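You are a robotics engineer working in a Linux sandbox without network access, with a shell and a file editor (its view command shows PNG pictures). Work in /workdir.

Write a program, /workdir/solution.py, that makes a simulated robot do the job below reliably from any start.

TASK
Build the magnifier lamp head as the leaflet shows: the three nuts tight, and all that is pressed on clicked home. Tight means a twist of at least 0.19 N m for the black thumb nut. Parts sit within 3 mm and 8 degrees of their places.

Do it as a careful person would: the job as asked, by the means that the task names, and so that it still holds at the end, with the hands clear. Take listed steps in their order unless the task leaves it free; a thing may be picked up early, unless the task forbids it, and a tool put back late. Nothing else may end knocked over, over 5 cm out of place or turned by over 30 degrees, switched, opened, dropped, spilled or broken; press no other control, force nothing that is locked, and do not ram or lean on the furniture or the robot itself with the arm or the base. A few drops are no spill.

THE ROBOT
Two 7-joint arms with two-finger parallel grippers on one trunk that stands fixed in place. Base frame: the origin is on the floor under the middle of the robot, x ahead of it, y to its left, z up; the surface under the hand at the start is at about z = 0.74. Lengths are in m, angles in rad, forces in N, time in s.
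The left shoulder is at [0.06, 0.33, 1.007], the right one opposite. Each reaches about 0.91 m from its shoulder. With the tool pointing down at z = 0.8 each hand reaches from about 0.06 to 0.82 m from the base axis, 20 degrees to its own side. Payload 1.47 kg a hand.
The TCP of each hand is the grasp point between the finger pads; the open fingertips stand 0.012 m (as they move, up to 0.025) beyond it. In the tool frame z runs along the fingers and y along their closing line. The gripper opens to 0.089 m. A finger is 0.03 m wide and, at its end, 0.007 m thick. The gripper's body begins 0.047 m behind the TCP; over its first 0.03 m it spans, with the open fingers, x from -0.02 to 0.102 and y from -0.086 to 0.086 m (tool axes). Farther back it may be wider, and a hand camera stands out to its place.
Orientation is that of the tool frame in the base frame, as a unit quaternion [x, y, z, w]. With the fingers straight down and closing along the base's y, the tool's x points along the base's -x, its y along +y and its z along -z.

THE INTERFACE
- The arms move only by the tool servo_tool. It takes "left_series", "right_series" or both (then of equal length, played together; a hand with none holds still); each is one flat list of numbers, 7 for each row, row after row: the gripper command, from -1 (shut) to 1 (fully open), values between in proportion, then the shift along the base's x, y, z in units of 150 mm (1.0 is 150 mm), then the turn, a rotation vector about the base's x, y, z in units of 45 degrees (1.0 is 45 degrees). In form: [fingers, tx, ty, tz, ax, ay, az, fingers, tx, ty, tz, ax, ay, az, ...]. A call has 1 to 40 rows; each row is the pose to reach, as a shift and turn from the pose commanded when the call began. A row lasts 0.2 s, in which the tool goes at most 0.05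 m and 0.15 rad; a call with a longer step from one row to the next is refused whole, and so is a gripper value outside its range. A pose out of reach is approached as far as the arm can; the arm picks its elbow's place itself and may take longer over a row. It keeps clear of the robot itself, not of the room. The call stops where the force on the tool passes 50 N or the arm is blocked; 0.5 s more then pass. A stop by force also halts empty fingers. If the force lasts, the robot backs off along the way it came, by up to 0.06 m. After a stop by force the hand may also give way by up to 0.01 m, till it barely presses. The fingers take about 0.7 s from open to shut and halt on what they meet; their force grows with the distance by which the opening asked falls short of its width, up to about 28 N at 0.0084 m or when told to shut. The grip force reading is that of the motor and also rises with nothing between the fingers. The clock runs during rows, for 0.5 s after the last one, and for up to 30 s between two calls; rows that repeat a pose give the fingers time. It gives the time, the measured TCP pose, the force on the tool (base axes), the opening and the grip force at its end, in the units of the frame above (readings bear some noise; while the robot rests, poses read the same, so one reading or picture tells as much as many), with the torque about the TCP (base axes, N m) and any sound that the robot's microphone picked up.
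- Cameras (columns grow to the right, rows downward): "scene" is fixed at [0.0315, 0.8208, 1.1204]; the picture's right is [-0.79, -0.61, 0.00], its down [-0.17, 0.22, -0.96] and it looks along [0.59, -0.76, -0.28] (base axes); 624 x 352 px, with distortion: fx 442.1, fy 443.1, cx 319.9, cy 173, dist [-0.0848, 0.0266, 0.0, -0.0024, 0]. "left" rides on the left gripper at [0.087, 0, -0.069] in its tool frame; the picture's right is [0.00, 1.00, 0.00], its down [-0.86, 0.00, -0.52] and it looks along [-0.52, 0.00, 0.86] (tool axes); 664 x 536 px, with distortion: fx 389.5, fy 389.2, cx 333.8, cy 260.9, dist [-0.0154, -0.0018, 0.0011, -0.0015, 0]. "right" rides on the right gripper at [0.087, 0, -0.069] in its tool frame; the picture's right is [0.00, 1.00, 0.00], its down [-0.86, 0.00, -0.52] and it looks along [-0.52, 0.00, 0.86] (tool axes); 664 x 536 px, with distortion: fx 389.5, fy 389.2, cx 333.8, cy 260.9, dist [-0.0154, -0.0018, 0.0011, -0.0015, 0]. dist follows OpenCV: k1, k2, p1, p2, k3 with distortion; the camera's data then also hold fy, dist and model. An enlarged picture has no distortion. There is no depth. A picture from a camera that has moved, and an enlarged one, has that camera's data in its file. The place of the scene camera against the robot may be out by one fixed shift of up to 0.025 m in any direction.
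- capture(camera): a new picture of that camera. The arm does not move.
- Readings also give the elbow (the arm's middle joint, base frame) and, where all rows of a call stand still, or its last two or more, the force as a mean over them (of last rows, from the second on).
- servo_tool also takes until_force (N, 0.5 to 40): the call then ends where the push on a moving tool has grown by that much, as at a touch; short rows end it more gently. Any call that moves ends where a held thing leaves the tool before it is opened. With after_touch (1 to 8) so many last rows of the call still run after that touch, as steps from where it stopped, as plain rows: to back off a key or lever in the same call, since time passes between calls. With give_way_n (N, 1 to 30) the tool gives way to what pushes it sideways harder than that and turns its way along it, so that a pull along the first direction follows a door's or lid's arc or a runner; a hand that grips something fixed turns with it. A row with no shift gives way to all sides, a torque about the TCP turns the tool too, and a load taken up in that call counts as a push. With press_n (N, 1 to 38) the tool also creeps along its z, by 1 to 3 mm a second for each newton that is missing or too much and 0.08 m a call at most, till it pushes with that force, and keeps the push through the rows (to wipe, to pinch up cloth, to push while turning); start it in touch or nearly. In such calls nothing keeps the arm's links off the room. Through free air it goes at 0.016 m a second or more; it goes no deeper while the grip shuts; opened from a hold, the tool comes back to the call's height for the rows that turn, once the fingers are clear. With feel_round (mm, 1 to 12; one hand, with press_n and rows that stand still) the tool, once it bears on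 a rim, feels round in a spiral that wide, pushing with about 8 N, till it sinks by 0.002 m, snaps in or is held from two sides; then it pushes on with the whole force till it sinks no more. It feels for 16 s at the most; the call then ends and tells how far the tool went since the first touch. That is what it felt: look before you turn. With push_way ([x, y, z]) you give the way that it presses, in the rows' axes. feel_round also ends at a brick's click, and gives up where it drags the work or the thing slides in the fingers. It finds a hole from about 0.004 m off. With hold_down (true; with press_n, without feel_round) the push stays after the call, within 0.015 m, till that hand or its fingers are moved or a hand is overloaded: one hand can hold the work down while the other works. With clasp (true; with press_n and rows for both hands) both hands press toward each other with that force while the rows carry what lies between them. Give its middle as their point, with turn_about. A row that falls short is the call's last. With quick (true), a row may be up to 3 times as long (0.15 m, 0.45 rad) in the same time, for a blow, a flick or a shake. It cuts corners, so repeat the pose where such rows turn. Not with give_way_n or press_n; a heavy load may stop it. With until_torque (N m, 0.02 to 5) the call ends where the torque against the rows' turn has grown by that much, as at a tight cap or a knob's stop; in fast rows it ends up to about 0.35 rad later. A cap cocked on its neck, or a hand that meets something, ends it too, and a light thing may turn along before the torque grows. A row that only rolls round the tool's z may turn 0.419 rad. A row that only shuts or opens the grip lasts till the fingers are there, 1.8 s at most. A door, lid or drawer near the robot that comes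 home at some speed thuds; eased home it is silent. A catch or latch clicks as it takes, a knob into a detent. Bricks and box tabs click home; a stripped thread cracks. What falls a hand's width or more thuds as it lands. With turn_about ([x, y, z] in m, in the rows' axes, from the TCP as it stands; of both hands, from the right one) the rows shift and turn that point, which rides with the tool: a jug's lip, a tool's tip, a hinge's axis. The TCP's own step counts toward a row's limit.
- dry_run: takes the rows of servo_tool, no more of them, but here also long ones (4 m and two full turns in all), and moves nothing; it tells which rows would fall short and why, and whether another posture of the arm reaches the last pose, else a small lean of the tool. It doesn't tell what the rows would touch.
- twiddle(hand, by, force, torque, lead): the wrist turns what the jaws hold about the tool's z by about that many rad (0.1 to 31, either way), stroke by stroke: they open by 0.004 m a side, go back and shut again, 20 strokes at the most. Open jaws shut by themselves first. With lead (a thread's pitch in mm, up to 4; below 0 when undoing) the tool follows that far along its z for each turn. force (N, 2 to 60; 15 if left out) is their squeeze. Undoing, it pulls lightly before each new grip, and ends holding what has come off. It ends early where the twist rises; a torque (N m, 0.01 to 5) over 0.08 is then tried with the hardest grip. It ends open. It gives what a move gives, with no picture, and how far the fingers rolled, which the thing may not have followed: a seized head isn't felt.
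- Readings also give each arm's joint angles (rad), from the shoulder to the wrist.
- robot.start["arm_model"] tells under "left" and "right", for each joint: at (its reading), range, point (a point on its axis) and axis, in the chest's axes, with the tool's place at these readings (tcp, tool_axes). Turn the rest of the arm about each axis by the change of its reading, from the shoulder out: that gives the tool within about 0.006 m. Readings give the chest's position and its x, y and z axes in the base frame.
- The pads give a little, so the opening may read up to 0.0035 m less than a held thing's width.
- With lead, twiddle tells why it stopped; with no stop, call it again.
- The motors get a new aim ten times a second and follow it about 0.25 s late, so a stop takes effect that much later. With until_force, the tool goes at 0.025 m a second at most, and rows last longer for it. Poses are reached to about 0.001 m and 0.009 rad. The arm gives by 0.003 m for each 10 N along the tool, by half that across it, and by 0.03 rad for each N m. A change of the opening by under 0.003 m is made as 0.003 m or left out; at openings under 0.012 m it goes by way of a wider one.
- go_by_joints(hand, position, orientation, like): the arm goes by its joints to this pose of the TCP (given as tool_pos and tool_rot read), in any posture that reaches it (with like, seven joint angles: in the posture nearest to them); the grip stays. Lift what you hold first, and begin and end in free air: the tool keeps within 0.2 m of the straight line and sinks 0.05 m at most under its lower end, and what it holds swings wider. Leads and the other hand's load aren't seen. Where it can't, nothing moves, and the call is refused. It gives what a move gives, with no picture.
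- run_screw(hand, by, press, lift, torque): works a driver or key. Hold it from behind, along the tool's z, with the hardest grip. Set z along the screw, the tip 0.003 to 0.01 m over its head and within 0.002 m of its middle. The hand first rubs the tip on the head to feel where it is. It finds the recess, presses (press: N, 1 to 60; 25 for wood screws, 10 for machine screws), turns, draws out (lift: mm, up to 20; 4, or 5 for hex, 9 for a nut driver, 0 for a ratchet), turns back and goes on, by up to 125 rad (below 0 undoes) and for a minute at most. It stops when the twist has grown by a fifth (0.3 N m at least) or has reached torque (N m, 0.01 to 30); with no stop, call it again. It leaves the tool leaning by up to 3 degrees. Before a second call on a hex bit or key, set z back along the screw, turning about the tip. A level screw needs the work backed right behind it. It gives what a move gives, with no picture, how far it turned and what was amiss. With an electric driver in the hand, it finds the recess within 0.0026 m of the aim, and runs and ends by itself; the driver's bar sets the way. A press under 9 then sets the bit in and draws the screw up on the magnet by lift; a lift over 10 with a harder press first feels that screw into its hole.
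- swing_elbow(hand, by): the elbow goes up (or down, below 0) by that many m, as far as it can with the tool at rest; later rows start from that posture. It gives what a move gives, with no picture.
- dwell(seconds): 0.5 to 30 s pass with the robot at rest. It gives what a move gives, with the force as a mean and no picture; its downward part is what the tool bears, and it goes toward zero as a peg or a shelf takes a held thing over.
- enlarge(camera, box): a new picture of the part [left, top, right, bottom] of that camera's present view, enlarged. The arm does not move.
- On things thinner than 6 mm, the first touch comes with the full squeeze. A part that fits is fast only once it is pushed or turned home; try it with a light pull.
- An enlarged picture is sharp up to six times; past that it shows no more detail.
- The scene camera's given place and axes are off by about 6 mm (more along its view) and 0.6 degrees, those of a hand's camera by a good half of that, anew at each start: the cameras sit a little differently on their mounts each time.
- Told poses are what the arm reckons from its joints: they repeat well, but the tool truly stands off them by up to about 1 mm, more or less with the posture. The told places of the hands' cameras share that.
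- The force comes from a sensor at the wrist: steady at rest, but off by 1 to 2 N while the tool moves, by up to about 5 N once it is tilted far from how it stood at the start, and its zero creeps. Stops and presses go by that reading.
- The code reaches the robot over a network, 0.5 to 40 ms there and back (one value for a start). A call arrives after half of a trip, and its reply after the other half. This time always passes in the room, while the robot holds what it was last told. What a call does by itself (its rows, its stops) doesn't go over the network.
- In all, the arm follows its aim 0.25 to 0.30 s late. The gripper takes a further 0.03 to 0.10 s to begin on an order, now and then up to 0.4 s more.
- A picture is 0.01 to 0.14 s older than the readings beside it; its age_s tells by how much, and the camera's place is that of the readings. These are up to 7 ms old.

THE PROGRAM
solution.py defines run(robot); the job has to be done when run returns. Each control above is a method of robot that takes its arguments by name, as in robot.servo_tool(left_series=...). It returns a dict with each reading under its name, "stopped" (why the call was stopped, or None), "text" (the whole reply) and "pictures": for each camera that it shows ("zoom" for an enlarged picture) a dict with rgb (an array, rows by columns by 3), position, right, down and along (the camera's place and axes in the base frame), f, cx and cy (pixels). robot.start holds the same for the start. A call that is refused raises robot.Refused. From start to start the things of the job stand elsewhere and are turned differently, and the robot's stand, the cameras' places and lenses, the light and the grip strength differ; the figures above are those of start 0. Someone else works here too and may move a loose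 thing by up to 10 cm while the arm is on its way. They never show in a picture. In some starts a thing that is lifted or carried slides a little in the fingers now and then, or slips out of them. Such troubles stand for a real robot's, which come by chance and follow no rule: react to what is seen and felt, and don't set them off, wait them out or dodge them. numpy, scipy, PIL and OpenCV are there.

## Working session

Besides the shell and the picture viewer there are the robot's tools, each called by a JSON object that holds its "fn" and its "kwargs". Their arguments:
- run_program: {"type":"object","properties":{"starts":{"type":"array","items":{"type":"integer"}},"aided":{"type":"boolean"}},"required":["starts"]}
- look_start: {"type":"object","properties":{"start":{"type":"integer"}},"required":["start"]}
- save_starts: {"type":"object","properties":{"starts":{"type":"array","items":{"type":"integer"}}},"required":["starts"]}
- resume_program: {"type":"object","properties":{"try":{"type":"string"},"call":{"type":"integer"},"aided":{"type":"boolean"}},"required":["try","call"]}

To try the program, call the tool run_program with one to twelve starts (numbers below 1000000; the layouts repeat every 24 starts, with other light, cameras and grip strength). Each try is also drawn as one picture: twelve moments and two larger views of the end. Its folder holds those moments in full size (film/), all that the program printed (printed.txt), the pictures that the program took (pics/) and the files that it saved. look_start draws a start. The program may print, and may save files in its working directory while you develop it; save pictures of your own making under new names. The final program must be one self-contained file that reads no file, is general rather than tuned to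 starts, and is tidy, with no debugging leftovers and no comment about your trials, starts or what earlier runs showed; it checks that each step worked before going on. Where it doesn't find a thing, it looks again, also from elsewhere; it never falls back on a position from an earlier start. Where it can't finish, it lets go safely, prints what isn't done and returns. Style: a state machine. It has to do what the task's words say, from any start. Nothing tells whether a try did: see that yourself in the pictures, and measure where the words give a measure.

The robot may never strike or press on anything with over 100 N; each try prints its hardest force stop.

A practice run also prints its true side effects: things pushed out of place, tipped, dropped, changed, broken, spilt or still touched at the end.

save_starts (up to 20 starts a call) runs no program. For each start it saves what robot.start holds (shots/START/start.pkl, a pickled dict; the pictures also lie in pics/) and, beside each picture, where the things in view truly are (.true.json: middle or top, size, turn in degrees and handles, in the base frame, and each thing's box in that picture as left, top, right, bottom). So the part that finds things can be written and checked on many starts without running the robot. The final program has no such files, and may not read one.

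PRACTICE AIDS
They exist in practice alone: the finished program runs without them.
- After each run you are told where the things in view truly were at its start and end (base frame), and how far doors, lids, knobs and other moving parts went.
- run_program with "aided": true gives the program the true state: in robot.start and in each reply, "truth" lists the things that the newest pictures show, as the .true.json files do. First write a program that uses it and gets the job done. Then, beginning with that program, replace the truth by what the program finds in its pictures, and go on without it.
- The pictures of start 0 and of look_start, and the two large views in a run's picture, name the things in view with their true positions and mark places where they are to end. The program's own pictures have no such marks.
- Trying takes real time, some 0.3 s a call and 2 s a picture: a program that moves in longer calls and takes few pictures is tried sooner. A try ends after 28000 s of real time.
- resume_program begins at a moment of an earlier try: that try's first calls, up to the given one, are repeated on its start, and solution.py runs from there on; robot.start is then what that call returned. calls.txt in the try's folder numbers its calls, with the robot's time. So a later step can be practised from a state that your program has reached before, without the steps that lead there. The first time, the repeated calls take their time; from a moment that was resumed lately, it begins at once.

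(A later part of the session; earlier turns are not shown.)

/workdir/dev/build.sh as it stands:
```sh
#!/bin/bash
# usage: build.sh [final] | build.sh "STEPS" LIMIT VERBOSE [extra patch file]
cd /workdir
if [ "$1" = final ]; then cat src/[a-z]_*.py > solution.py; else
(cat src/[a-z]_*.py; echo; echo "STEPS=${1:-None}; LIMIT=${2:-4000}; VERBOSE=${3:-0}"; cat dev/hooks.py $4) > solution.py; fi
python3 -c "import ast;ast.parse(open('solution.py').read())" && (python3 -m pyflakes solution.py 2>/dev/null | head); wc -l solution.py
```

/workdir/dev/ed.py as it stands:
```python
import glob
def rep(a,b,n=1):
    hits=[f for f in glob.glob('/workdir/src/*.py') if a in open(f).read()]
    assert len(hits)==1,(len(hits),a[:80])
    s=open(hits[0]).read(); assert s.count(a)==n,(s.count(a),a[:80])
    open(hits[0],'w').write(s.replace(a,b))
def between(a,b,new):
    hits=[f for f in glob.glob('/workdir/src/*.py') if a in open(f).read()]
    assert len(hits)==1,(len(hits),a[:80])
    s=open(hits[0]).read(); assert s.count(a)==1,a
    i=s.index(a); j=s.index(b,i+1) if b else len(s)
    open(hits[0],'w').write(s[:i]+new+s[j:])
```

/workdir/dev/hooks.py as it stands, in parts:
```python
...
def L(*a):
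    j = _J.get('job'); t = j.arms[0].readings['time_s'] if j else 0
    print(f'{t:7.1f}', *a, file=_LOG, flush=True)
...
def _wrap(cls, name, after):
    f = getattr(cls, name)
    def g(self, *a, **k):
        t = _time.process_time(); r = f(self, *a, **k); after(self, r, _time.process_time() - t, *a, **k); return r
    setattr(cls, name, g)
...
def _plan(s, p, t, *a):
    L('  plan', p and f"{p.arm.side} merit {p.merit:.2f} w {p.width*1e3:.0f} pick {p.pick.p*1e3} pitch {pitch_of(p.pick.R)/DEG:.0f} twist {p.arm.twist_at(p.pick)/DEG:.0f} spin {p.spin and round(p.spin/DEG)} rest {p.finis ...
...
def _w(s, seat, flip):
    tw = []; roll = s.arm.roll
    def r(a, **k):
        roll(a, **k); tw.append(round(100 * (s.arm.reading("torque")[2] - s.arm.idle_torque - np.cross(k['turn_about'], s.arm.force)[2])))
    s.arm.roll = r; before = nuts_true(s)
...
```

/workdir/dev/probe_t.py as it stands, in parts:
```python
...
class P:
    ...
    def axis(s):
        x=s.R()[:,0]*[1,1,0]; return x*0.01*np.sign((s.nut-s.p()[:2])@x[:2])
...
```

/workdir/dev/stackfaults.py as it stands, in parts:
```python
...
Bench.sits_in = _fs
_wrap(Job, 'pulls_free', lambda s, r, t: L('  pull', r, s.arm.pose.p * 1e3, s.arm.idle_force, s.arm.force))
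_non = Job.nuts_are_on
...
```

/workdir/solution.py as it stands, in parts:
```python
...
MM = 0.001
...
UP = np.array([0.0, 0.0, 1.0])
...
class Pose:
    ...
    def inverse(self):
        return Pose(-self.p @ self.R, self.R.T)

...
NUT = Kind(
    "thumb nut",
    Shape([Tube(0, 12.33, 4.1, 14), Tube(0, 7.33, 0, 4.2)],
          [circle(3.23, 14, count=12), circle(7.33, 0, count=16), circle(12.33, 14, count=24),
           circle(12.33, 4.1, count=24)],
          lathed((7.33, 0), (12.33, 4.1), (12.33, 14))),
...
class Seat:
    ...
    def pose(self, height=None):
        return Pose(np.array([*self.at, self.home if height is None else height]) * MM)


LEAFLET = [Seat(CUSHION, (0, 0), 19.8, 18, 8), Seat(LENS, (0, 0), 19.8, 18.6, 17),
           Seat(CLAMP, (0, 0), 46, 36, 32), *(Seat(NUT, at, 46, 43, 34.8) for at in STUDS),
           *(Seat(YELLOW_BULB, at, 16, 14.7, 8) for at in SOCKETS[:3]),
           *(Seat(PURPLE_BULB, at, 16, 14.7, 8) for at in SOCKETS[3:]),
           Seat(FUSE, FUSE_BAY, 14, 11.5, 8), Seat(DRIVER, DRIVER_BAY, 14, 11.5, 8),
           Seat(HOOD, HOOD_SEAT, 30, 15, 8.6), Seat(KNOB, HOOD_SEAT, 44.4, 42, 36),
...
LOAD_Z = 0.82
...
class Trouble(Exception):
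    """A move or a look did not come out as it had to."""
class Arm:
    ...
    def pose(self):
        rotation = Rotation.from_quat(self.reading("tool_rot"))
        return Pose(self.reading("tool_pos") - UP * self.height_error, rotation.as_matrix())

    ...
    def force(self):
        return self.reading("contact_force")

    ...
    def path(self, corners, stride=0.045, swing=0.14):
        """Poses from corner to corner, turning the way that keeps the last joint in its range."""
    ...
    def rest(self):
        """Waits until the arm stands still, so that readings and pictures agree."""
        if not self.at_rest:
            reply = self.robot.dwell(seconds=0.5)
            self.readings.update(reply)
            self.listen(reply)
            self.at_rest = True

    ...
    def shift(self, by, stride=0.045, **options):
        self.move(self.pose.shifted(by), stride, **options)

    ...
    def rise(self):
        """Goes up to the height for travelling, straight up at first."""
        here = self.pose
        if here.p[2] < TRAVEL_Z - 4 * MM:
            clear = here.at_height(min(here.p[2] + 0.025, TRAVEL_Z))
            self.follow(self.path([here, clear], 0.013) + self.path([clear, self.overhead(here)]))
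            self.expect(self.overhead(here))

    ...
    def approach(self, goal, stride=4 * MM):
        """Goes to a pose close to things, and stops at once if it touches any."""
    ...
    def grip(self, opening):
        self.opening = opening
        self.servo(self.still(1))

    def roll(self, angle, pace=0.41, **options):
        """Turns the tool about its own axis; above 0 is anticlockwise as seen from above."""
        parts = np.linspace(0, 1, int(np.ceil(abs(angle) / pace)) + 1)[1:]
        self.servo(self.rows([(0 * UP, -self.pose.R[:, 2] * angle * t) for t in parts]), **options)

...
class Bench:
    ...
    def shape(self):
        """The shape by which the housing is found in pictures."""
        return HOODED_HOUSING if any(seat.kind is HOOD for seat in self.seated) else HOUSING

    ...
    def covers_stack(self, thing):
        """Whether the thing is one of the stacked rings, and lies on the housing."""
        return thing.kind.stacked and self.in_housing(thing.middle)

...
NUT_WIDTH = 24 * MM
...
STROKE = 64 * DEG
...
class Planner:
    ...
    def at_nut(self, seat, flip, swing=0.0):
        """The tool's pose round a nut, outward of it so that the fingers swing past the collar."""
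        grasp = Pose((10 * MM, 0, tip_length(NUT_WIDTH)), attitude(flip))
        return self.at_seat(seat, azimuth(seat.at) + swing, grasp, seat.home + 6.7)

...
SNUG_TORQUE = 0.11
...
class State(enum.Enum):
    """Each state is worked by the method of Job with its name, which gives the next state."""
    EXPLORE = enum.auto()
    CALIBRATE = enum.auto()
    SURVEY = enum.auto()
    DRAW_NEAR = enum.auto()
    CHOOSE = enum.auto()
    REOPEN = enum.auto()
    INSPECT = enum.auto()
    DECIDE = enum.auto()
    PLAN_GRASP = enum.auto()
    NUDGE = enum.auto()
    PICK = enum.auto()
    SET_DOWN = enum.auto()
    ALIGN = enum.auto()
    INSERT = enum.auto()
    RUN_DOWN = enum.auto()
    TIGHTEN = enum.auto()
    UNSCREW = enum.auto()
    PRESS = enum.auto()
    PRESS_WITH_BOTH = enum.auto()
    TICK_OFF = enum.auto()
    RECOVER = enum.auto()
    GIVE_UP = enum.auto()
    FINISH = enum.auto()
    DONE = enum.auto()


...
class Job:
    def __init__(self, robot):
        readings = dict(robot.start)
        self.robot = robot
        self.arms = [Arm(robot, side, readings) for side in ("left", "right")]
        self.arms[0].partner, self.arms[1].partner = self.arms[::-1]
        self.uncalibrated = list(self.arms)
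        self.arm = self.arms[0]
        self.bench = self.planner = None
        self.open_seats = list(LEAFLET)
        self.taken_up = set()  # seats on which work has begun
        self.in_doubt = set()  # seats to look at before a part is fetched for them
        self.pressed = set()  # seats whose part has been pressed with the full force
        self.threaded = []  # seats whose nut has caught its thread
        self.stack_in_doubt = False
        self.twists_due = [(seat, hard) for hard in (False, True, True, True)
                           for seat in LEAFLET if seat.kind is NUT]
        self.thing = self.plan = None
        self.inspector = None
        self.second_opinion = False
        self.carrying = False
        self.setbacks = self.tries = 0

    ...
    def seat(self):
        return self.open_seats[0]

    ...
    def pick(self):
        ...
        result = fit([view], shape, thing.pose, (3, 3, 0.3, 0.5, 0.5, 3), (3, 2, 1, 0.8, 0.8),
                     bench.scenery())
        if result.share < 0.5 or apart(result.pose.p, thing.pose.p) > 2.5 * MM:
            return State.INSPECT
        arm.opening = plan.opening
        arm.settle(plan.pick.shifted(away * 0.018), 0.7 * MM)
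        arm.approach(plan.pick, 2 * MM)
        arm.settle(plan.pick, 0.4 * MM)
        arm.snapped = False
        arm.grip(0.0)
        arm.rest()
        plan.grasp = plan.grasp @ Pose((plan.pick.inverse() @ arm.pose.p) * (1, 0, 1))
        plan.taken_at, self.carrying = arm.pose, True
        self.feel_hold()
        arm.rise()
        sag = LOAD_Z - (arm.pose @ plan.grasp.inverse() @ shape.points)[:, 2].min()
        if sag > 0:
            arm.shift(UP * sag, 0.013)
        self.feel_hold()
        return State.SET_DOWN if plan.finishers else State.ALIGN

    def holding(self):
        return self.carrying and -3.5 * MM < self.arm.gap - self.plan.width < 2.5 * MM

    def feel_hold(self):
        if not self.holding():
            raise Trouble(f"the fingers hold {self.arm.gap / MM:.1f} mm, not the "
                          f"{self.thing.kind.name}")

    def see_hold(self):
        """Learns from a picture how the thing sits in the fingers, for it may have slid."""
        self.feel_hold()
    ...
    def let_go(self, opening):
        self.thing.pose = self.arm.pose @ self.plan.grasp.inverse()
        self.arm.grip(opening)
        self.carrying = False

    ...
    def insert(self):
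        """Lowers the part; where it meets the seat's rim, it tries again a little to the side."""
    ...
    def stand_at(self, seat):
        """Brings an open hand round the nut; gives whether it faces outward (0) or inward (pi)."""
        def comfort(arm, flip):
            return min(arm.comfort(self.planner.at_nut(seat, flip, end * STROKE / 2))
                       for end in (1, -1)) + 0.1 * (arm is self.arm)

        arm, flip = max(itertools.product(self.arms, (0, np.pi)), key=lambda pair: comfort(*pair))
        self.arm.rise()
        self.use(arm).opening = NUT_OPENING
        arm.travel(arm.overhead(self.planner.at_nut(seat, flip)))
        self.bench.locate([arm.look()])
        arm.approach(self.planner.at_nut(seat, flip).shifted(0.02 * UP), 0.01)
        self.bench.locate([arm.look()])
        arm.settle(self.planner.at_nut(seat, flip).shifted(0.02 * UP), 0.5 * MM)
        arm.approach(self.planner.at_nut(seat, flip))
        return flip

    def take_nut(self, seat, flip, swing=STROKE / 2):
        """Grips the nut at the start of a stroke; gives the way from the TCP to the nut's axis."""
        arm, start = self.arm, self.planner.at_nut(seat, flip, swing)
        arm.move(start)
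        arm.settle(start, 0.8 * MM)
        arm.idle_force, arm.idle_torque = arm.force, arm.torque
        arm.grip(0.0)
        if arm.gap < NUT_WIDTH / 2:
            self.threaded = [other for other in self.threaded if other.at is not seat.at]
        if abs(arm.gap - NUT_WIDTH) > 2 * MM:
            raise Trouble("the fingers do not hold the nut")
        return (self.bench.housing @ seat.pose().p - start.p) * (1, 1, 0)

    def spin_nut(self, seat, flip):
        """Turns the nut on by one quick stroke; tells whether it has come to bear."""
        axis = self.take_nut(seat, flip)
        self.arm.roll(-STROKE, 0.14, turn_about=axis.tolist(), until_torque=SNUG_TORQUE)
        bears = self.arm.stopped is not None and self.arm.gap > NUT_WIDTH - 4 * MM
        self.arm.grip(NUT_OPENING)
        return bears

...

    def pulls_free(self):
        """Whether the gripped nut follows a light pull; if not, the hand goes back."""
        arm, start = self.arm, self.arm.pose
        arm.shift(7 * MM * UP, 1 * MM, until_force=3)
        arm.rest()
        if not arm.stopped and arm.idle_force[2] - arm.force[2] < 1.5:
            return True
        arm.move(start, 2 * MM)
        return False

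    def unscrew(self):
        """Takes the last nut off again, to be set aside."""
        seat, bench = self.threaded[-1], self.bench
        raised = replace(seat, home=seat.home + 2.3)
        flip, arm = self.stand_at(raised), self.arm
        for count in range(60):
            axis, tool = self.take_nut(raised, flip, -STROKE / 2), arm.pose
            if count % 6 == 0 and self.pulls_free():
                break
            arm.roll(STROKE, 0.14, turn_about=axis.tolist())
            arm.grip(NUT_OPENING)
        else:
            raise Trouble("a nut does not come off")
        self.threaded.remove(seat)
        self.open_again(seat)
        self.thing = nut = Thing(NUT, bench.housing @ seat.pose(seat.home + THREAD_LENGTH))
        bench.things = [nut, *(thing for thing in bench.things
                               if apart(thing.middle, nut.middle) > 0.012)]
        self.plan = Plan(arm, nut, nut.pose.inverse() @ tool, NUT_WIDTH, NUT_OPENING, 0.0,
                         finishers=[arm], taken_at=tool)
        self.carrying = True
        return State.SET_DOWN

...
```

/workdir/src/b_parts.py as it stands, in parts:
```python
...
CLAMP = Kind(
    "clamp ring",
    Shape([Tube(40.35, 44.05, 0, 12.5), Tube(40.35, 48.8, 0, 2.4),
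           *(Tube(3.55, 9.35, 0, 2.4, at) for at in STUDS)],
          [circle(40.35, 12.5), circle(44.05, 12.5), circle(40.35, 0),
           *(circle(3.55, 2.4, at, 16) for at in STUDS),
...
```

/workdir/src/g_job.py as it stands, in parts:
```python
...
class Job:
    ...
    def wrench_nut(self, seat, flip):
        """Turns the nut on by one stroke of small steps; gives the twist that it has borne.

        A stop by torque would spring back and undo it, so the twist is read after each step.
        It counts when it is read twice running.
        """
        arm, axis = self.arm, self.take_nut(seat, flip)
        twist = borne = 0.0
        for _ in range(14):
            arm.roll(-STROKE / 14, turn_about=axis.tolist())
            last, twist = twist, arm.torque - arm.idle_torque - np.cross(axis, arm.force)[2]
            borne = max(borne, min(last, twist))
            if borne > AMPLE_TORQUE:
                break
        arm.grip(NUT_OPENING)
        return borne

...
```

```bash
cd /workdir; cat dev/show.py; grep -n "recognise clamp" runs/053_start12/log.txt | cut -c1-200
```

```text
# show.py run scale cols n1 n2 ... : views with their fits drawn (suffix r = raw)
exec(open('/workdir/dev/data.py').read())
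V=views(sys.argv[1]); sc=float(sys.argv[2]); ims=[]
for a in sys.argv[4:]:
    n=int(a.rstrip('r')); v=V[n]; im=cv2.resize(v.rgb[...,::-1],None,fx=sc,fy=sc,interpolation=cv2.INTER_AREA)
    if not a.endswith('r'):
        last={}
        for m in range(max(0,n-3),n+1):
            for who,ns,name,p,R in V[m].d.get('fits',[]):
                if n in ns: last[name]=Pose(p,R)
        for name,p in last.items(): draw(v,SH[name],p,sc=sc,im=im)
    im=np.ascontiguousarray(im[::-1,::-1]); cv2.putText(im,f"{n} {v.d['state']}",(3,14),0,0.5,(0,255,255),1); ims.append(im)
cv2.imwrite('/tmp/a.png',grid(ims,int(sys.argv[3])))
60:  296.2   recognise clamp ring [49, 50, 51] (array([ 629.5, -231.5,  756.7]), 0.3, np.float64(-0.2)) was [ 628.7 -231.9  756.3] TRUE [ 641. -233.  756.] T0 y-90.0 0.1s
75:  345.6   recognise clamp ring [56, 57, 58] (array([504.2, -41.8, 790. ]), 3.5, np.float64(0.4)) was [504.3 -42.3 790.8] TRUE [516. -43. 790.] T4 y-90.0 0.4s
137:  610.6   recognise clamp ring [73, 74, 75] (array([504.1, -41. , 793.9]), 4.2, np.float64(-0.2)) was [503.5 -41.5 788.6] TRUE [517. -42. 793.] T4 y-90.0 0.4s
143:  624.2   recognise clamp ring [76, 77, 78] (array([506.8, -42.5, 793.5]), 3.9, np.float64(-0.2)) was [504.1 -41.  793.9] TRUE [517. -42. 793.] T4 y-90.0 0.4s
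161:  742.4   recognise clamp ring [90, 91, 92] (array([486. , -40.2, 793.3]), 3.0, np.float64(6.1)) was [484.8 -40.  788.5] TRUE [498. -40. 792.] T3 y-84.0 0.5s
180:  845.4   recognise clamp ring [103, 104, 105] (array([474.3, -48.5, 794.1]), 3.6, np.float64(7.0)) was [473.9 -48.2 788.8] TRUE [487. -48. 793.] T3 y-83.0 0.4s
215:  965.3   recognise clamp ring [117, 118, 119] (array([ 562.4, -261.3,  790.9]), 5.9, np.float64(106.5)) was [ 579.2 -319.4  789.2] TRUE [ 573. -265.  790.] T6 y-104.0 10.2s
220:  982.9   recognise clamp ring [120, 121, 122] (array([ 562.2, -261.4,  790.6]), 5.8, np.float64(106.4)) was [ 561.1 -261.4  790.3] TRUE [ 573. -265.  790.] T6 y-104.0 10.1s
260: 1134.5   recognise clamp ring [134, 135, 136] (array([502.2, -75.7, 797.2]), 17.4, np.float64(11.4)) was [ 515.4 -107.1  788.7] TRUE [514. -75. 795.] T17 y-76.0 9.7s
265: 1151.6   recognise clamp ring [137, 138, 139] (array([501.7, -75.7, 797.1]), 17.7, np.float64(11.5)) was [503.  -76.  797.2] TRUE [514. -75. 795.] T17 y-76.0 9.6s
```

```bash
cd /workdir; for s in 14 19; do grep -n -B7 "TROUBLE the thumb nut is not" runs/053_start$s/log.txt | cut -c1-190; echo; done; grep -n -B6 -A3 "TROUBLE" runs/053_start9/log.txt | cut -c1-220; grep -n -B6 -A1 "TROUBLE the fingers hold" runs/053_start13/log.txt | cut -c1-220; grep -c "" runs/053_start80/log.txt; grep -E "sits|UNSCREW" runs/053_start80/log.txt
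```

```text
266- 1284.0   recognise clamp ring [117, 118, 119] (array([606.6,  57.9, 788.5]), 0.0, np.float64(0.2)) was [606.6  57.7 788.6] TRUE [617.  57. 788.] T0 y-90.0 0.4s
267- 1284.0 DECIDE clamp ring #956 r tw -108/-115 elbow 1.17 [ 0.8 -0.3  0.2]
268- 1284.0   sits True 0.7 32.3 0.0
269- 1284.0 TICK_OFF clamp ring #956 r tw -108/-115 elbow 1.17 [ 0.8 -0.3  0.2]
270- 1284.0 CHOOSE thumb nut #956 r tw -108/-115 elbow 1.17 [ 0.8 -0.3  0.2]
271- 1284.0 INSPECT thumb nut #956 r tw -108/-115 elbow 1.17 [ 0.8 -0.3  0.2]
272- 1294.2   recognise thumb nut [120, 121, 122] None was [601.  -50.3 755. ] TRUE [ 469. -107.  747.] T0 y-138.0 12.2s
273: 1294.2 TROUBLE the thumb nut is not where it was

249- 1135.0   recognise clamp ring [107, 108, 109] (array([506.7, -42.7, 788.6]), 0.2, np.float64(0.4)) was [506.7 -42.8 788.3] TRUE [517. -42. 788.] T0 y-90.0 0.5s
250- 1135.0 DECIDE clamp ring #894 r tw -107/-115 elbow 1.27 [ 1.  -0.5  0.2]
251- 1135.0   sits True 0.6 32.2 0.2
252- 1135.0 TICK_OFF clamp ring #894 r tw -107/-115 elbow 1.27 [ 1.  -0.5  0.2]
253- 1135.0 CHOOSE thumb nut #894 r tw -107/-115 elbow 1.27 [ 1.  -0.5  0.2]
254- 1135.0 INSPECT thumb nut #894 r tw -107/-115 elbow 1.27 [ 1.  -0.5  0.2]
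255- 1143.5   recognise thumb nut [110, 111, 112] None was [ 553.3 -142.1  755. ] TRUE [ 553. -234.  757.] T0 y106.0 0.1s
256: 1143.5 TROUBLE the thumb nut is not where it was

83-  431.3 DECIDE clamp ring #331 r tw -102/-116 elbow 1.12 [ 0.5 -0.5  0.5]
84-  431.3 PLAN_GRASP clamp ring #331 r tw -102/-116 elbow 1.12 [ 0.5 -0.5  0.5]
85-  431.3   plan right merit 3.52 w 6 pick [ 782.2 -163.6  779.7] pitch 3 twist 50 spin 120 rest None 0.4s
86-  431.3 PICK clamp ring #332 r tw -102/-116 elbow 1.12 [ 0.5 -0.5  0.5]
87-  441.7   fit pick [77] 194/196 moved [0.3 0.3 0.1] [ 0. -0.  0.] at [ 820.7 -181.4  756.6]
88-  451.5    #347 r {} [ 775.5 -165.2  860.9] F [-0.1, 0.5, -0.6] Tz 0.0 gap 0.0 stopped in row 4 (right hand): the held thing left the tool; the commanded pose is now the measured one
89:  452.9 TROUBLE the right hand did not get where it was sent
90-  452.9 RECOVER clamp ring #347 r tw 50/49 elbow 1.09 [ 0.2 -0.   0. ]
91-  452.9 CALIBRATE clamp ring #347 r tw 50/49 elbow 1.09 [ 0.2 -0.   0. ]
92-  452.9 SURVEY clamp ring #347 r tw 50/49 elbow 1.09 [ 0.2 -0.   0. ]
42-  212.3   recognise thumb nut [39, 40, 41] None was [ 605.1 -341.   755. ] TRUE [ 649. -248.  757.] T0 y159.0 14.1s
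43-  212.3 DECIDE magnifier lens #172 r tw -111/-115 elbow 1.26 [ 0.2 -0.2  0.1]
44-  212.3 PLAN_GRASP magnifier lens #172 r tw -111/-115 elbow 1.26 [ 0.2 -0.2  0.1]
45-  212.3   plan right merit 4.89 w 7 pick [ 580.9 -362.2  782.7] pitch 0 twist 79 spin 30 rest None 0.7s
46-  212.3 PICK magnifier lens #173 r tw -111/-115 elbow 1.26 [ 0.2 -0.2  0.1]
47-  238.3   fit pick [42] 129/132 moved [ 0.3 -0.1 -0. ] [ 0.1 -0.  -0.1] at [ 620.9 -372.4  757.5]
48:  247.9 TROUBLE the fingers hold 0.0 mm, not the magnifier lens
49-  247.9 RECOVER magnifier lens #187 r tw 72/79 elbow 1.25 [-0.3  0.3 -0.2]
247
  184.1   sits True 0.5 8.0 0.0
  261.8   sits True 0.6 16.9 0.1
  316.2   sits True 0.8 32.2 0.1
  663.6   sits True 0.7 32.1 0.2
  672.8   sits True 0.0 35.3 0.3
 1021.8   sits True 0.7 32.2 0.2
 1029.5   sits True 0.1 35.3 0.4
```

```bash
cd /workdir; cat > /tmp/e2.py <<'EOF'
import sys; sys.path.insert(0,'/workdir/dev')
from ed import *
rep('''        self.stack_in_doubt = False
        self.twists_due''','''        self.nut_felt = False  # whether the hand has gripped a nut since it came to the stud
        self.stack_in_doubt = False
        self.twists_due''')
rep('''        arm.approach(self.planner.at_nut(seat, flip))
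        return flip
''','''        arm.approach(self.planner.at_nut(seat, flip))
        self.nut_felt = False
        return flip
''')
rep('''        if arm.gap < NUT_WIDTH / 2:
''','''        if arm.gap < NUT_WIDTH / 2 and not self.nut_felt:
''')
rep('''            raise Trouble("the fingers do not hold the nut")
        return (self.bench.housing @ seat.pose().p - start.p) * (1, 1, 0)
''','''            raise Trouble("the fingers do not hold the nut")
        self.nut_felt = True
        return (self.bench.housing @ seat.pose().p - start.p) * (1, 1, 0)

    def turn_nut(self, angle, axis, **options):
        self.arm.roll(angle, 0.14, turn_about=axis.tolist(), **options)
        if self.arm.gap < NUT_WIDTH - 4 * MM:
            raise Trouble("the nut has slipped out of the fingers")
''')
rep('''        axis = self.take_nut(seat, flip)
        self.arm.roll(-STROKE, 0.14, turn_about=axis.tolist(), until_torque=SNUG_TORQUE)
        bears = self.arm.stopped is not None and self.arm.gap > NUT_WIDTH - 4 * MM
''','''        self.turn_nut(-STROKE, self.take_nut(seat, flip), until_torque=SNUG_TORQUE)
        bears = self.arm.stopped is not None
''')
rep('''            arm.roll(STROKE, 0.14, turn_about=axis.tolist())
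''','''            self.turn_nut(STROKE, axis)
''')
rep('''    def pulls_free(self):
        """Whether the gripped nut follows a light pull; if not, the hand goes back."""
        arm, start = self.arm, self.arm.pose
        arm.shift(7 * MM * UP, 1 * MM, until_force=3)
        arm.rest()
        if not arm.stopped and arm.idle_force[2] - arm.force[2] < 1.5:
''','''    def pulls_free(self, height):
        """Whether the gripped part follows a light pull; if not, the hand goes back."""
        arm, start = self.arm, self.arm.pose
        arm.shift(height * UP, 1 * MM, until_force=3)
        arm.rest()
        if not arm.stopped and arm.idle_force[2] - arm.force[2] < 1.5:
''')
rep('''self.pulls_free():''','''self.pulls_free(7 * MM):''')
rep('''        arm.snapped = False
        arm.grip(0.0)
''','''        arm.idle_force, arm.snapped = arm.force, False
        arm.grip(0.0)
''')
rep('''        plan.taken_at, self.carrying = arm.pose, True
        self.feel_hold()
        arm.rise()
        sag = LOAD_Z - (arm.pose @ plan.grasp.inverse() @ shape.points)[:, 2].min()
        if sag > 0:
            arm.shift(UP * sag, 0.013)
        self.feel_hold()
        return State.SET_DOWN if plan.finishers else State.ALIGN
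''','''        plan.taken_at, self.carrying = arm.pose, True
        self.feel_hold()
        return State.LIFT

    def lift(self):
        """Lifts the gripped thing clear of all others, unless a nut still holds it down."""
        arm, plan, thing = self.arm, self.plan, self.thing
        nuts = [seat for seat in LEAFLET if seat.kind is NUT and seat in self.taken_up]
        if nuts and self.bench.covers_stack(thing) and not self.pulls_free(18 * MM):
            self.let_go(plan.opening)
            self.threaded = nuts
            raise Trouble(f"something holds the {thing.kind.name} down")
        arm.rise()
        sag = LOAD_Z - (arm.pose @ plan.grasp.inverse() @ thing.kind.shape.points)[:, 2].min()
        if sag > 0:
            arm.shift(UP * sag, 0.013)
        self.feel_hold()
        return State.SET_DOWN if plan.finishers else State.ALIGN
''')
rep('''    PICK = enum.auto()
''','''    PICK = enum.auto()
    LIFT = enum.auto()
''')
EOF
python3 /tmp/e2.py && dev/build.sh final && awk 'length>100' solution.py; grep -h "stroke" runs/0*/log.txt | awk '{g=$NF; if (g=="STOP") g=$(NF-1); if (g<0.0215) print}' | head -20; grep -h "stroke" runs/0*/log.txt | wc -l
```

```text
2717 solution.py
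  387.0   stroke 303.3 False [666.1  57.7 823.9] [ 1.3 -0.9 -1.7] -0.02
  402.8   stroke 303.7 False [666.4  57.4 822.5] [ 1.1 -0.7  0.3] -0.02
  416.2   stroke 303.3 False [665.7  57.8 822.2] [ 1.2 -1.6  0.5] -0.02
  429.1   stroke 303.1 False [666.3  57.6 820.3] [ 1.1 -0.4 -1.5] -0.03
  447.1   stroke 303.5 False [666.8  57.3 820.6] [ 1.3 -0.9 -1.3] -0.03
  461.4   stroke 303.6 False [665.4  57.8 820.7] [-2.4  1.4  0.6] 0.01
  431.8   stroke 327.8 False [664.7  56.3 822.3] [-2.1 -1.9  0.5] 0.02
  446.6   stroke 328.2 False [664.5  56.7 821.7] [ 0.5 -3.5  0.6] 0.01
  460.0   stroke 328.1 False [665.3  56.9 821.2] [-2.  -2.2  0.9] 0.02
  472.7   stroke 328.3 False [665.   57.5 820.6] [-2.  -1.9  0.8] 0.01
  487.8   stroke 328.3 False [665.5  57.4 820.5] [-1.6 -1.3  0.5] -0.01
  498.2   stroke 212.0 True [666.3  59.7 823.6] [ 0.7 -0.1  1.2] -0.01
  562.0   stroke 327.9 False [666.   57.2 822.8] [ 1.2 -0.3 -1.2] -0.03
  576.1   stroke 327.7 False [665.8  57.2 822.9] [-0.4 -1.1  0.8] 0.02
  590.0   stroke 328.1 False [665.7  57.5 821.1] [ 1.2 -0.8 -0.7] -0.03
  603.8   stroke 327.9 False [666.   57.3 820.6] [0.8 0.7 0.6] -0.03
  619.3   stroke 328.0 False [665.6  57.  821.2] [ 1.2 -0.5 -0.9] -0.02
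  633.0   stroke 148.5 True [665.8  57.1 820.2] [0.  0.4 0.7] -0.01
  904.1   stroke 327.8 False [576.  109.2 824.3] [ 0.8 -0.5  0.4] -0.04
  917.8   stroke 327.8 False [575.6 109.  821.3] [ 1.1 -0.6 -1.8] -0.02
5699
```

```bash
cd /workdir; grep -h " stroke" runs/0[345]*/log.txt | awk '{g=$NF; if (g=="STOP") g=$(NF-1); print g}' | sort -n | uniq -c | head -20
cat > /tmp/e3.py <<'EOF'
import sys; sys.path.insert(0,'/workdir/dev')
from ed import *
rep('''            arm.roll(-STROKE / 14, turn_about=axis.tolist())
''','''            self.turn_nut(-STROKE / 14, axis)
''')
EOF
python3 /tmp/e3.py
sed -i 's/def r(a, \*\*k):/def r(a, *p, **k):/; s/roll(a, \*\*k); tw.append/roll(a, *p, **k); tw.append/' dev/hooks.py
sed -i "s/lambda s, r, t: L('  pull'/lambda s, r, t, h: L('  pull'/" dev/stackfaults.py
cat > /tmp/patch1.py <<'EOF'
ASKEW = {12: {1: (4, -5)}, 14: {1: (-6, 0)}, 19: {1: (-4, -5)}, 2: {1: (5, 4)}, 8: {1: (-5, -4)}, 1: {1: (4, -5)}}
BLIND = {12: 1, 14: 1, 19: 1, 2: 1, 8: 1, 1: 1}
FORGET = {19: 1, 2: 1}
_dec = Job.decide
def _fd(s):
    if s.threaded and s.seat.kind is CLAMP and FORGET.get(_J['start'], 0):
        FORGET[_J['start']] -= 1; s.threaded = []; L('  FAULT forget')
    return _dec(s)
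Job.decide = _fd
_wrap(Planner, 'off_stack', lambda s, p, t, *a: (L('  off_stack'), _plan(s, p, t)))
_ji = Job.__init__
def _ji2(s, r): _ji(s, r); s.twists_due = []
Job.__init__ = _ji2
EOF
cat dev/stackfaults.py >> /tmp/patch1.py; cp /tmp/patch1.py dev/stackfaults3.py; dev/build.sh "[0,1,2,3,4]" 1750 0 /tmp/patch1.py
```

```text
      8 0.0234
     89 0.0235
     60 0.0236
     45 0.0237
     19 0.0238
    123 0.0239
    559 0.024
    303 0.0241
     46 0.0242
    253 0.0243
    579 0.0244
    262 0.0245
     47 0.0246
    235 0.0247
   1568 0.0248
    457 0.0249
    153 0.025
2897 solution.py
```

{"fn": "run_program", "kwargs": {"starts": [80,12,19,2,1], "aided": true}}

```text
start 80: the program ran to its end; ended at 1084 s after 847 calls; force stops 0; side effects: none; picture: runs/054_start80/film.png
truly, at the start (base frame, m): cushion ring middle [0.746, -0.273, 0.754], turned -90.0 degrees; magnifier lens middle [0.497, -0.283, 0.757], turned -24.0 degrees; clamp ring middle [0.741, -0.133, 0.756], turned -90.0 degrees; black thumb nut middle [0.473, 0.02, 0.747], turned 141.0 degrees; black thumb nut middle [0.626, -0.322, 0.757], turned -40.0 degrees; black thumb nut middle [0.644, -0.157, 0.757], turned 68.0 degrees; yellow bulb unit middle [0.539, 0.197, 0.759], turned -90.0 degrees; yellow bulb unit middle [0.539, 0.362, 0.759], turned 54.0 degrees; yellow bulb unit middle [0.468, 0.326, 0.749], turned 91.0 degrees; purple bulb unit middle [0.476, 0.283, 0.749], turned -104.0 degrees; purple bulb unit middle [0.628, 0.477, 0.749], turned 125.0 degrees; purple bulb unit middle [0.499, 0.377, 0.759], turned -47.0 degrees; lamp driver middle [0.566, -0.136, 0.76], turned -33.0 degrees; red plug-in fuse middle [0.641, -0.235, 0.755], turned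 -127.0 degrees; neck hood middle [0.769, 0.137, 0.768], turned -90.0 degrees; dimmer knob middle [0.769, -0.021, 0.758], turned -90.0 degrees
truly, at the end (base frame, m): cushion ring middle [0.605, 0.058, 0.762], turned -60.0 degrees; magnifier lens middle [0.606, 0.058, 0.774], turned 8.0 degrees; clamp ring middle [0.616, 0.058, 0.788], turned -90.0 degrees; black thumb nut middle [0.575, 0.11, 0.793], turned 28.0 degrees; black thumb nut middle [0.665, 0.059, 0.793], turned -120.0 degrees; black thumb nut middle [0.644, -0.157, 0.757], turned 68.0 degrees; yellow bulb unit middle [0.539, 0.197, 0.759], turned -90.0 degrees; yellow bulb unit middle [0.539, 0.362, 0.759], turned 54.0 degrees; yellow bulb unit middle [0.468, 0.326, 0.749], turned 91.0 degrees; purple bulb unit middle [0.476, 0.283, 0.749], turned -104.0 degrees; purple bulb unit middle [0.628, 0.477, 0.749], turned 125.0 degrees; purple bulb unit middle [0.499, 0.377, 0.759], turned -47.0 degrees; lamp driver middle [0.566, -0.136, 0.76], turned -33.0 degrees; red plug-in fuse middle [0.641, -0.235, 0.755], turned -127.0 degrees; neck hood middle [0.769, 0.137, 0.768], turned -90.0 degrees; dimmer knob middle [0.769, -0.021, 0.758], turned -90.0 degrees
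open 0 slack 0
time 1084.4 calls 847 views 112

start 12: the program ran to its end; ended at 1760 s after 1316 calls; force stops 0; side effects: none; picture: runs/054_start12/film.png
truly, at the start (base frame, m): cushion ring middle [0.646, -0.373, 0.754], turned -90.0 degrees; magnifier lens middle [0.525, -0.404, 0.757], turned 6.0 degrees; clamp ring middle [0.641, -0.233, 0.756], turned -90.0 degrees; black thumb nut middle [0.37, -0.193, 0.752], turned -102.0 degrees; black thumb nut middle [0.632, -0.459, 0.747], turned -79.0 degrees; black thumb nut middle [0.439, -0.34, 0.757], turned 3.0 degrees; yellow bulb unit middle [0.439, 0.097, 0.759], turned -90.0 degrees; yellow bulb unit middle [0.455, 0.271, 0.759], turned -136.0 degrees; yellow bulb unit middle [0.431, 0.366, 0.749], turned -147.0 degrees; purple bulb unit middle [0.379, 0.363, 0.749], turned -123.0 degrees; purple bulb unit middle [0.4, 0.317, 0.759], turned -33.0 degrees; purple bulb unit middle [0.367, 0.223, 0.749], turned 82.0 degrees; lamp driver middle [0.374, -0.263, 0.757], turned 134.0 degrees; red plug-in fuse middle [0.449, -0.384, 0.755], turned 20.0 degrees; neck hood middle [0.669, 0.037, 0.768], turned -90.0 degrees; dimmer knob middle [0.669, -0.121, 0.758], turned -90.0 degrees
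truly, at the end (base frame, m): magnifier lens middle [0.494, -0.051, 0.774], turned 55.0 degrees; clamp ring middle [0.504, -0.051, 0.788], turned -91.0 degrees; black thumb nut middle [0.554, -0.052, 0.793], turned -97.0 degrees; black thumb nut middle [0.496, 0.089, 0.757], turned 172.0 degrees; black thumb nut middle [0.439, -0.34, 0.757], turned 3.0 degrees; yellow bulb unit middle [0.439, 0.097, 0.759], turned -90.0 degrees; yellow bulb unit middle [0.455, 0.271, 0.759], turned -136.0 degrees; yellow bulb unit middle [0.431, 0.366, 0.749], turned -147.0 degrees; purple bulb unit middle [0.379, 0.363, 0.749], turned -123.0 degrees; purple bulb unit middle [0.4, 0.317, 0.759], turned -33.0 degrees; purple bulb unit middle [0.367, 0.223, 0.749], turned 82.0 degrees; lamp driver middle [0.372, -0.263, 0.756], turned 134.0 degrees; red plug-in fuse middle [0.449, -0.384, 0.755], turned 20.0 degrees; neck hood middle [0.669, 0.037, 0.768], turned -90.0 degrees; dimmer knob middle [0.669, -0.121, 0.758], turned -90.0 degrees; diffuser ring middle [0.596, 0.219, 0.759], turned -90.0 degrees
UNSCREW: the nut has slipped out of the fingers
RECOVER: the left hand did not get where it was sent
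open 3 slack 0
time 1759.7 calls 1316 views 179

start 19: the program ran to its end; ended at 1770 s after 1255 calls; force stops 0; side effects: none; picture: runs/054_start19/film.png
truly, at the start (base frame, m): cushion ring middle [0.621, -0.4, 0.754], turned -88.0 degrees; magnifier lens middle [0.418, -0.387, 0.757], turned 79.0 degrees; clamp ring middle [0.641, -0.233, 0.756], turned -90.0 degrees; black thumb nut middle [0.553, -0.234, 0.757], turned 106.0 degrees; black thumb nut middle [0.372, -0.195, 0.747], turned -104.0 degrees; black thumb nut middle [0.403, -0.294, 0.757], turned -8.0 degrees; yellow bulb unit middle [0.439, 0.097, 0.759], turned -90.0 degrees; yellow bulb unit middle [0.413, 0.292, 0.759], turned -96.0 degrees; yellow bulb unit middle [0.53, 0.377, 0.749], turned -1.0 degrees; purple bulb unit middle [0.39, 0.355, 0.759], turned -27.0 degrees; purple bulb unit middle [0.371, 0.279, 0.749], turned -27.0 degrees; purple bulb unit middle [0.372, 0.169, 0.749], turned -89.0 degrees; lamp driver middle [0.356, -0.098, 0.75], turned 121.0 degrees; red plug-in fuse middle [0.694, -0.329, 0.755], turned -137.0 degrees; neck hood middle [0.669, 0.037, 0.768], turned -90.0 degrees; dimmer knob middle [0.669, -0.121, 0.758], turned -90.0 degrees
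truly, at the end (base frame, m): cushion ring middle [0.508, -0.043, 0.764], turned -44.0 degrees; magnifier lens middle [0.507, -0.043, 0.776], turned 121.0 degrees; clamp ring middle [0.467, -0.335, 0.747], turned -122.0 degrees; black thumb nut middle [0.553, -0.234, 0.76], turned 106.0 degrees; black thumb nut middle [0.372, -0.195, 0.747], turned -104.0 degrees; black thumb nut middle [0.504, 0.104, 0.758], turned 31.0 degrees; yellow bulb unit middle [0.439, 0.097, 0.76], turned -90.0 degrees; yellow bulb unit middle [0.413, 0.292, 0.759], turned -96.0 degrees; yellow bulb unit middle [0.53, 0.377, 0.749], turned -1.0 degrees; purple bulb unit middle [0.39, 0.355, 0.759], turned -27.0 degrees; purple bulb unit middle [0.371, 0.279, 0.749], turned -27.0 degrees; purple bulb unit middle [0.372, 0.169, 0.749], turned -89.0 degrees; lamp driver middle [0.356, -0.098, 0.75], turned 121.0 degrees; red plug-in fuse middle [0.694, -0.329, 0.758], turned -137.0 degrees; neck hood middle [0.669, 0.037, 0.77], turned -90.0 degrees; dimmer knob middle [0.669, -0.121, 0.76], turned -90.0 degrees
LIFT: something holds the clamp ring down
CHOOSE: no clamp ring is in sight
CHOOSE: no clamp ring is in sight
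CHOOSE: no clamp ring is in sight
CHOOSE: no clamp ring is in sight
CHOOSE: no clamp ring is in sight
CHOOSE: no clamp ring is in sight
open 3 slack 0
time 1770.4 calls 1255 views 206

start 2: the program ran to its end; ended at 1710 s after 1291 calls; force stops 0; side effects: none; picture: runs/054_start2/film.png
truly, at the start (base frame, m): cushion ring middle [0.746, -0.273, 0.754], turned -90.0 degrees; magnifier lens middle [0.601, -0.279, 0.757], turned 58.0 degrees; clamp ring middle [0.741, -0.133, 0.756], turned -90.0 degrees; black thumb nut middle [0.471, -0.248, 0.752], turned -90.0 degrees; black thumb nut middle [0.531, -0.143, 0.757], turned -90.0 degrees; black thumb nut middle [0.502, -0.185, 0.757], turned -54.0 degrees; yellow bulb unit middle [0.567, 0.191, 0.759], turned -72.0 degrees; yellow bulb unit middle [0.495, 0.474, 0.749], turned 31.0 degrees; yellow bulb unit middle [0.468, 0.436, 0.749], turned 89.0 degrees; purple bulb unit middle [0.466, 0.089, 0.749], turned 167.0 degrees; purple bulb unit middle [0.537, 0.467, 0.749], turned 92.0 degrees; purple bulb unit middle [0.521, 0.388, 0.759], turned 19.0 degrees; lamp driver middle [0.828, -0.268, 0.756], turned 121.0 degrees; red plug-in fuse middle [0.498, -0.301, 0.755], turned 154.0 degrees; neck hood middle [0.769, 0.137, 0.768], turned -90.0 degrees; dimmer knob middle [0.769, -0.021, 0.758], turned -90.0 degrees
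truly, at the end (base frame, m): cushion ring middle [0.605, 0.058, 0.762], turned -61.0 degrees; magnifier lens middle [0.605, 0.058, 0.774], turned 116.0 degrees; clamp ring middle [0.616, 0.058, 0.788], turned -90.0 degrees; black thumb nut middle [0.471, -0.248, 0.752], turned -90.0 degrees; black thumb nut middle [0.575, 0.11, 0.793], turned -131.0 degrees; black thumb nut middle [0.665, 0.058, 0.793], turned 78.0 degrees; yellow bulb unit middle [0.567, 0.191, 0.759], turned -72.0 degrees; yellow bulb unit middle [0.495, 0.474, 0.749], turned 31.0 degrees; yellow bulb unit middle [0.468, 0.436, 0.749], turned 89.0 degrees; purple bulb unit middle [0.466, 0.089, 0.749], turned 167.0 degrees; purple bulb unit middle [0.537, 0.467, 0.749], turned 92.0 degrees; purple bulb unit middle [0.521, 0.388, 0.759], turned 19.0 degrees; lamp driver middle [0.83, -0.268, 0.756], turned 117.0 degrees; red plug-in fuse middle [0.498, -0.301, 0.755], turned 154.0 degrees; neck hood middle [0.769, 0.137, 0.768], turned -90.0 degrees; dimmer knob middle [0.769, -0.021, 0.758], turned -90.0 degrees
LIFT: something holds the clamp ring down
open 0 slack 0
time 1709.8 calls 1291 views 173

start 1: the program ran to its end; ended at 1891 s after 1361 calls; force stops 0; side effects: none; picture: runs/054_start1/film.png
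truly, at the start (base frame, m): cushion ring middle [0.789, -0.276, 0.754], turned -128.0 degrees; magnifier lens middle [0.636, -0.3, 0.757], turned -66.0 degrees; clamp ring middle [0.741, -0.133, 0.756], turned -90.0 degrees; black thumb nut middle [0.541, -0.093, 0.757], turned 5.0 degrees; black thumb nut middle [0.476, 0.037, 0.749], turned 29.0 degrees; black thumb nut middle [0.63, -0.188, 0.757], turned 158.0 degrees; yellow bulb unit middle [0.564, 0.212, 0.759], turned -55.0 degrees; yellow bulb unit middle [0.488, 0.293, 0.759], turned -17.0 degrees; yellow bulb unit middle [0.522, 0.344, 0.759], turned -173.0 degrees; purple bulb unit middle [0.565, 0.258, 0.759], turned 56.0 degrees; purple bulb unit middle [0.496, 0.422, 0.759], turned -84.0 degrees; purple bulb unit middle [0.472, 0.343, 0.749], turned -66.0 degrees; lamp driver middle [0.63, -0.093, 0.76], turned -118.0 degrees; red plug-in fuse middle [0.548, -0.252, 0.755], turned -62.0 degrees; neck hood middle [0.769, 0.137, 0.768], turned -90.0 degrees; dimmer knob middle [0.769, -0.021, 0.758], turned -90.0 degrees
truly, at the end (base frame, m): cushion ring middle [0.596, 0.056, 0.762], turned -91.0 degrees; magnifier lens middle [0.596, 0.057, 0.774], turned -27.0 degrees; clamp ring middle [0.607, 0.058, 0.788], turned -84.0 degrees; black thumb nut middle [0.541, -0.093, 0.757], turned 5.0 degrees; black thumb nut middle [0.656, 0.063, 0.793], turned -23.0 degrees; black thumb nut middle [0.63, -0.188, 0.757], turned 158.0 degrees; yellow bulb unit middle [0.564, 0.212, 0.759], turned -55.0 degrees; yellow bulb unit middle [0.488, 0.293, 0.759], turned -17.0 degrees; yellow bulb unit middle [0.522, 0.344, 0.759], turned -173.0 degrees; purple bulb unit middle [0.565, 0.258, 0.759], turned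 56.0 degrees; purple bulb unit middle [0.496, 0.422, 0.759], turned -84.0 degrees; purple bulb unit middle [0.472, 0.343, 0.749], turned -66.0 degrees; lamp driver middle [0.63, -0.093, 0.76], turned -118.0 degrees; neck hood middle [0.769, 0.137, 0.768], turned -90.0 degrees; dimmer knob middle [0.769, -0.021, 0.758], turned -90.0 degrees; diffuser ring middle [0.696, 0.319, 0.759], turned -90.0 degrees
UNSCREW: the nut has slipped out of the fingers
RECOVER: the left hand did not get where it was sent
LIFT: something holds the magnifier lens down
UNSCREW: the fingers do not hold the nut
RECOVER: the left hand did not get where it was sent
open 2 slack 0
time 1891.4 calls 1361 views 189
```

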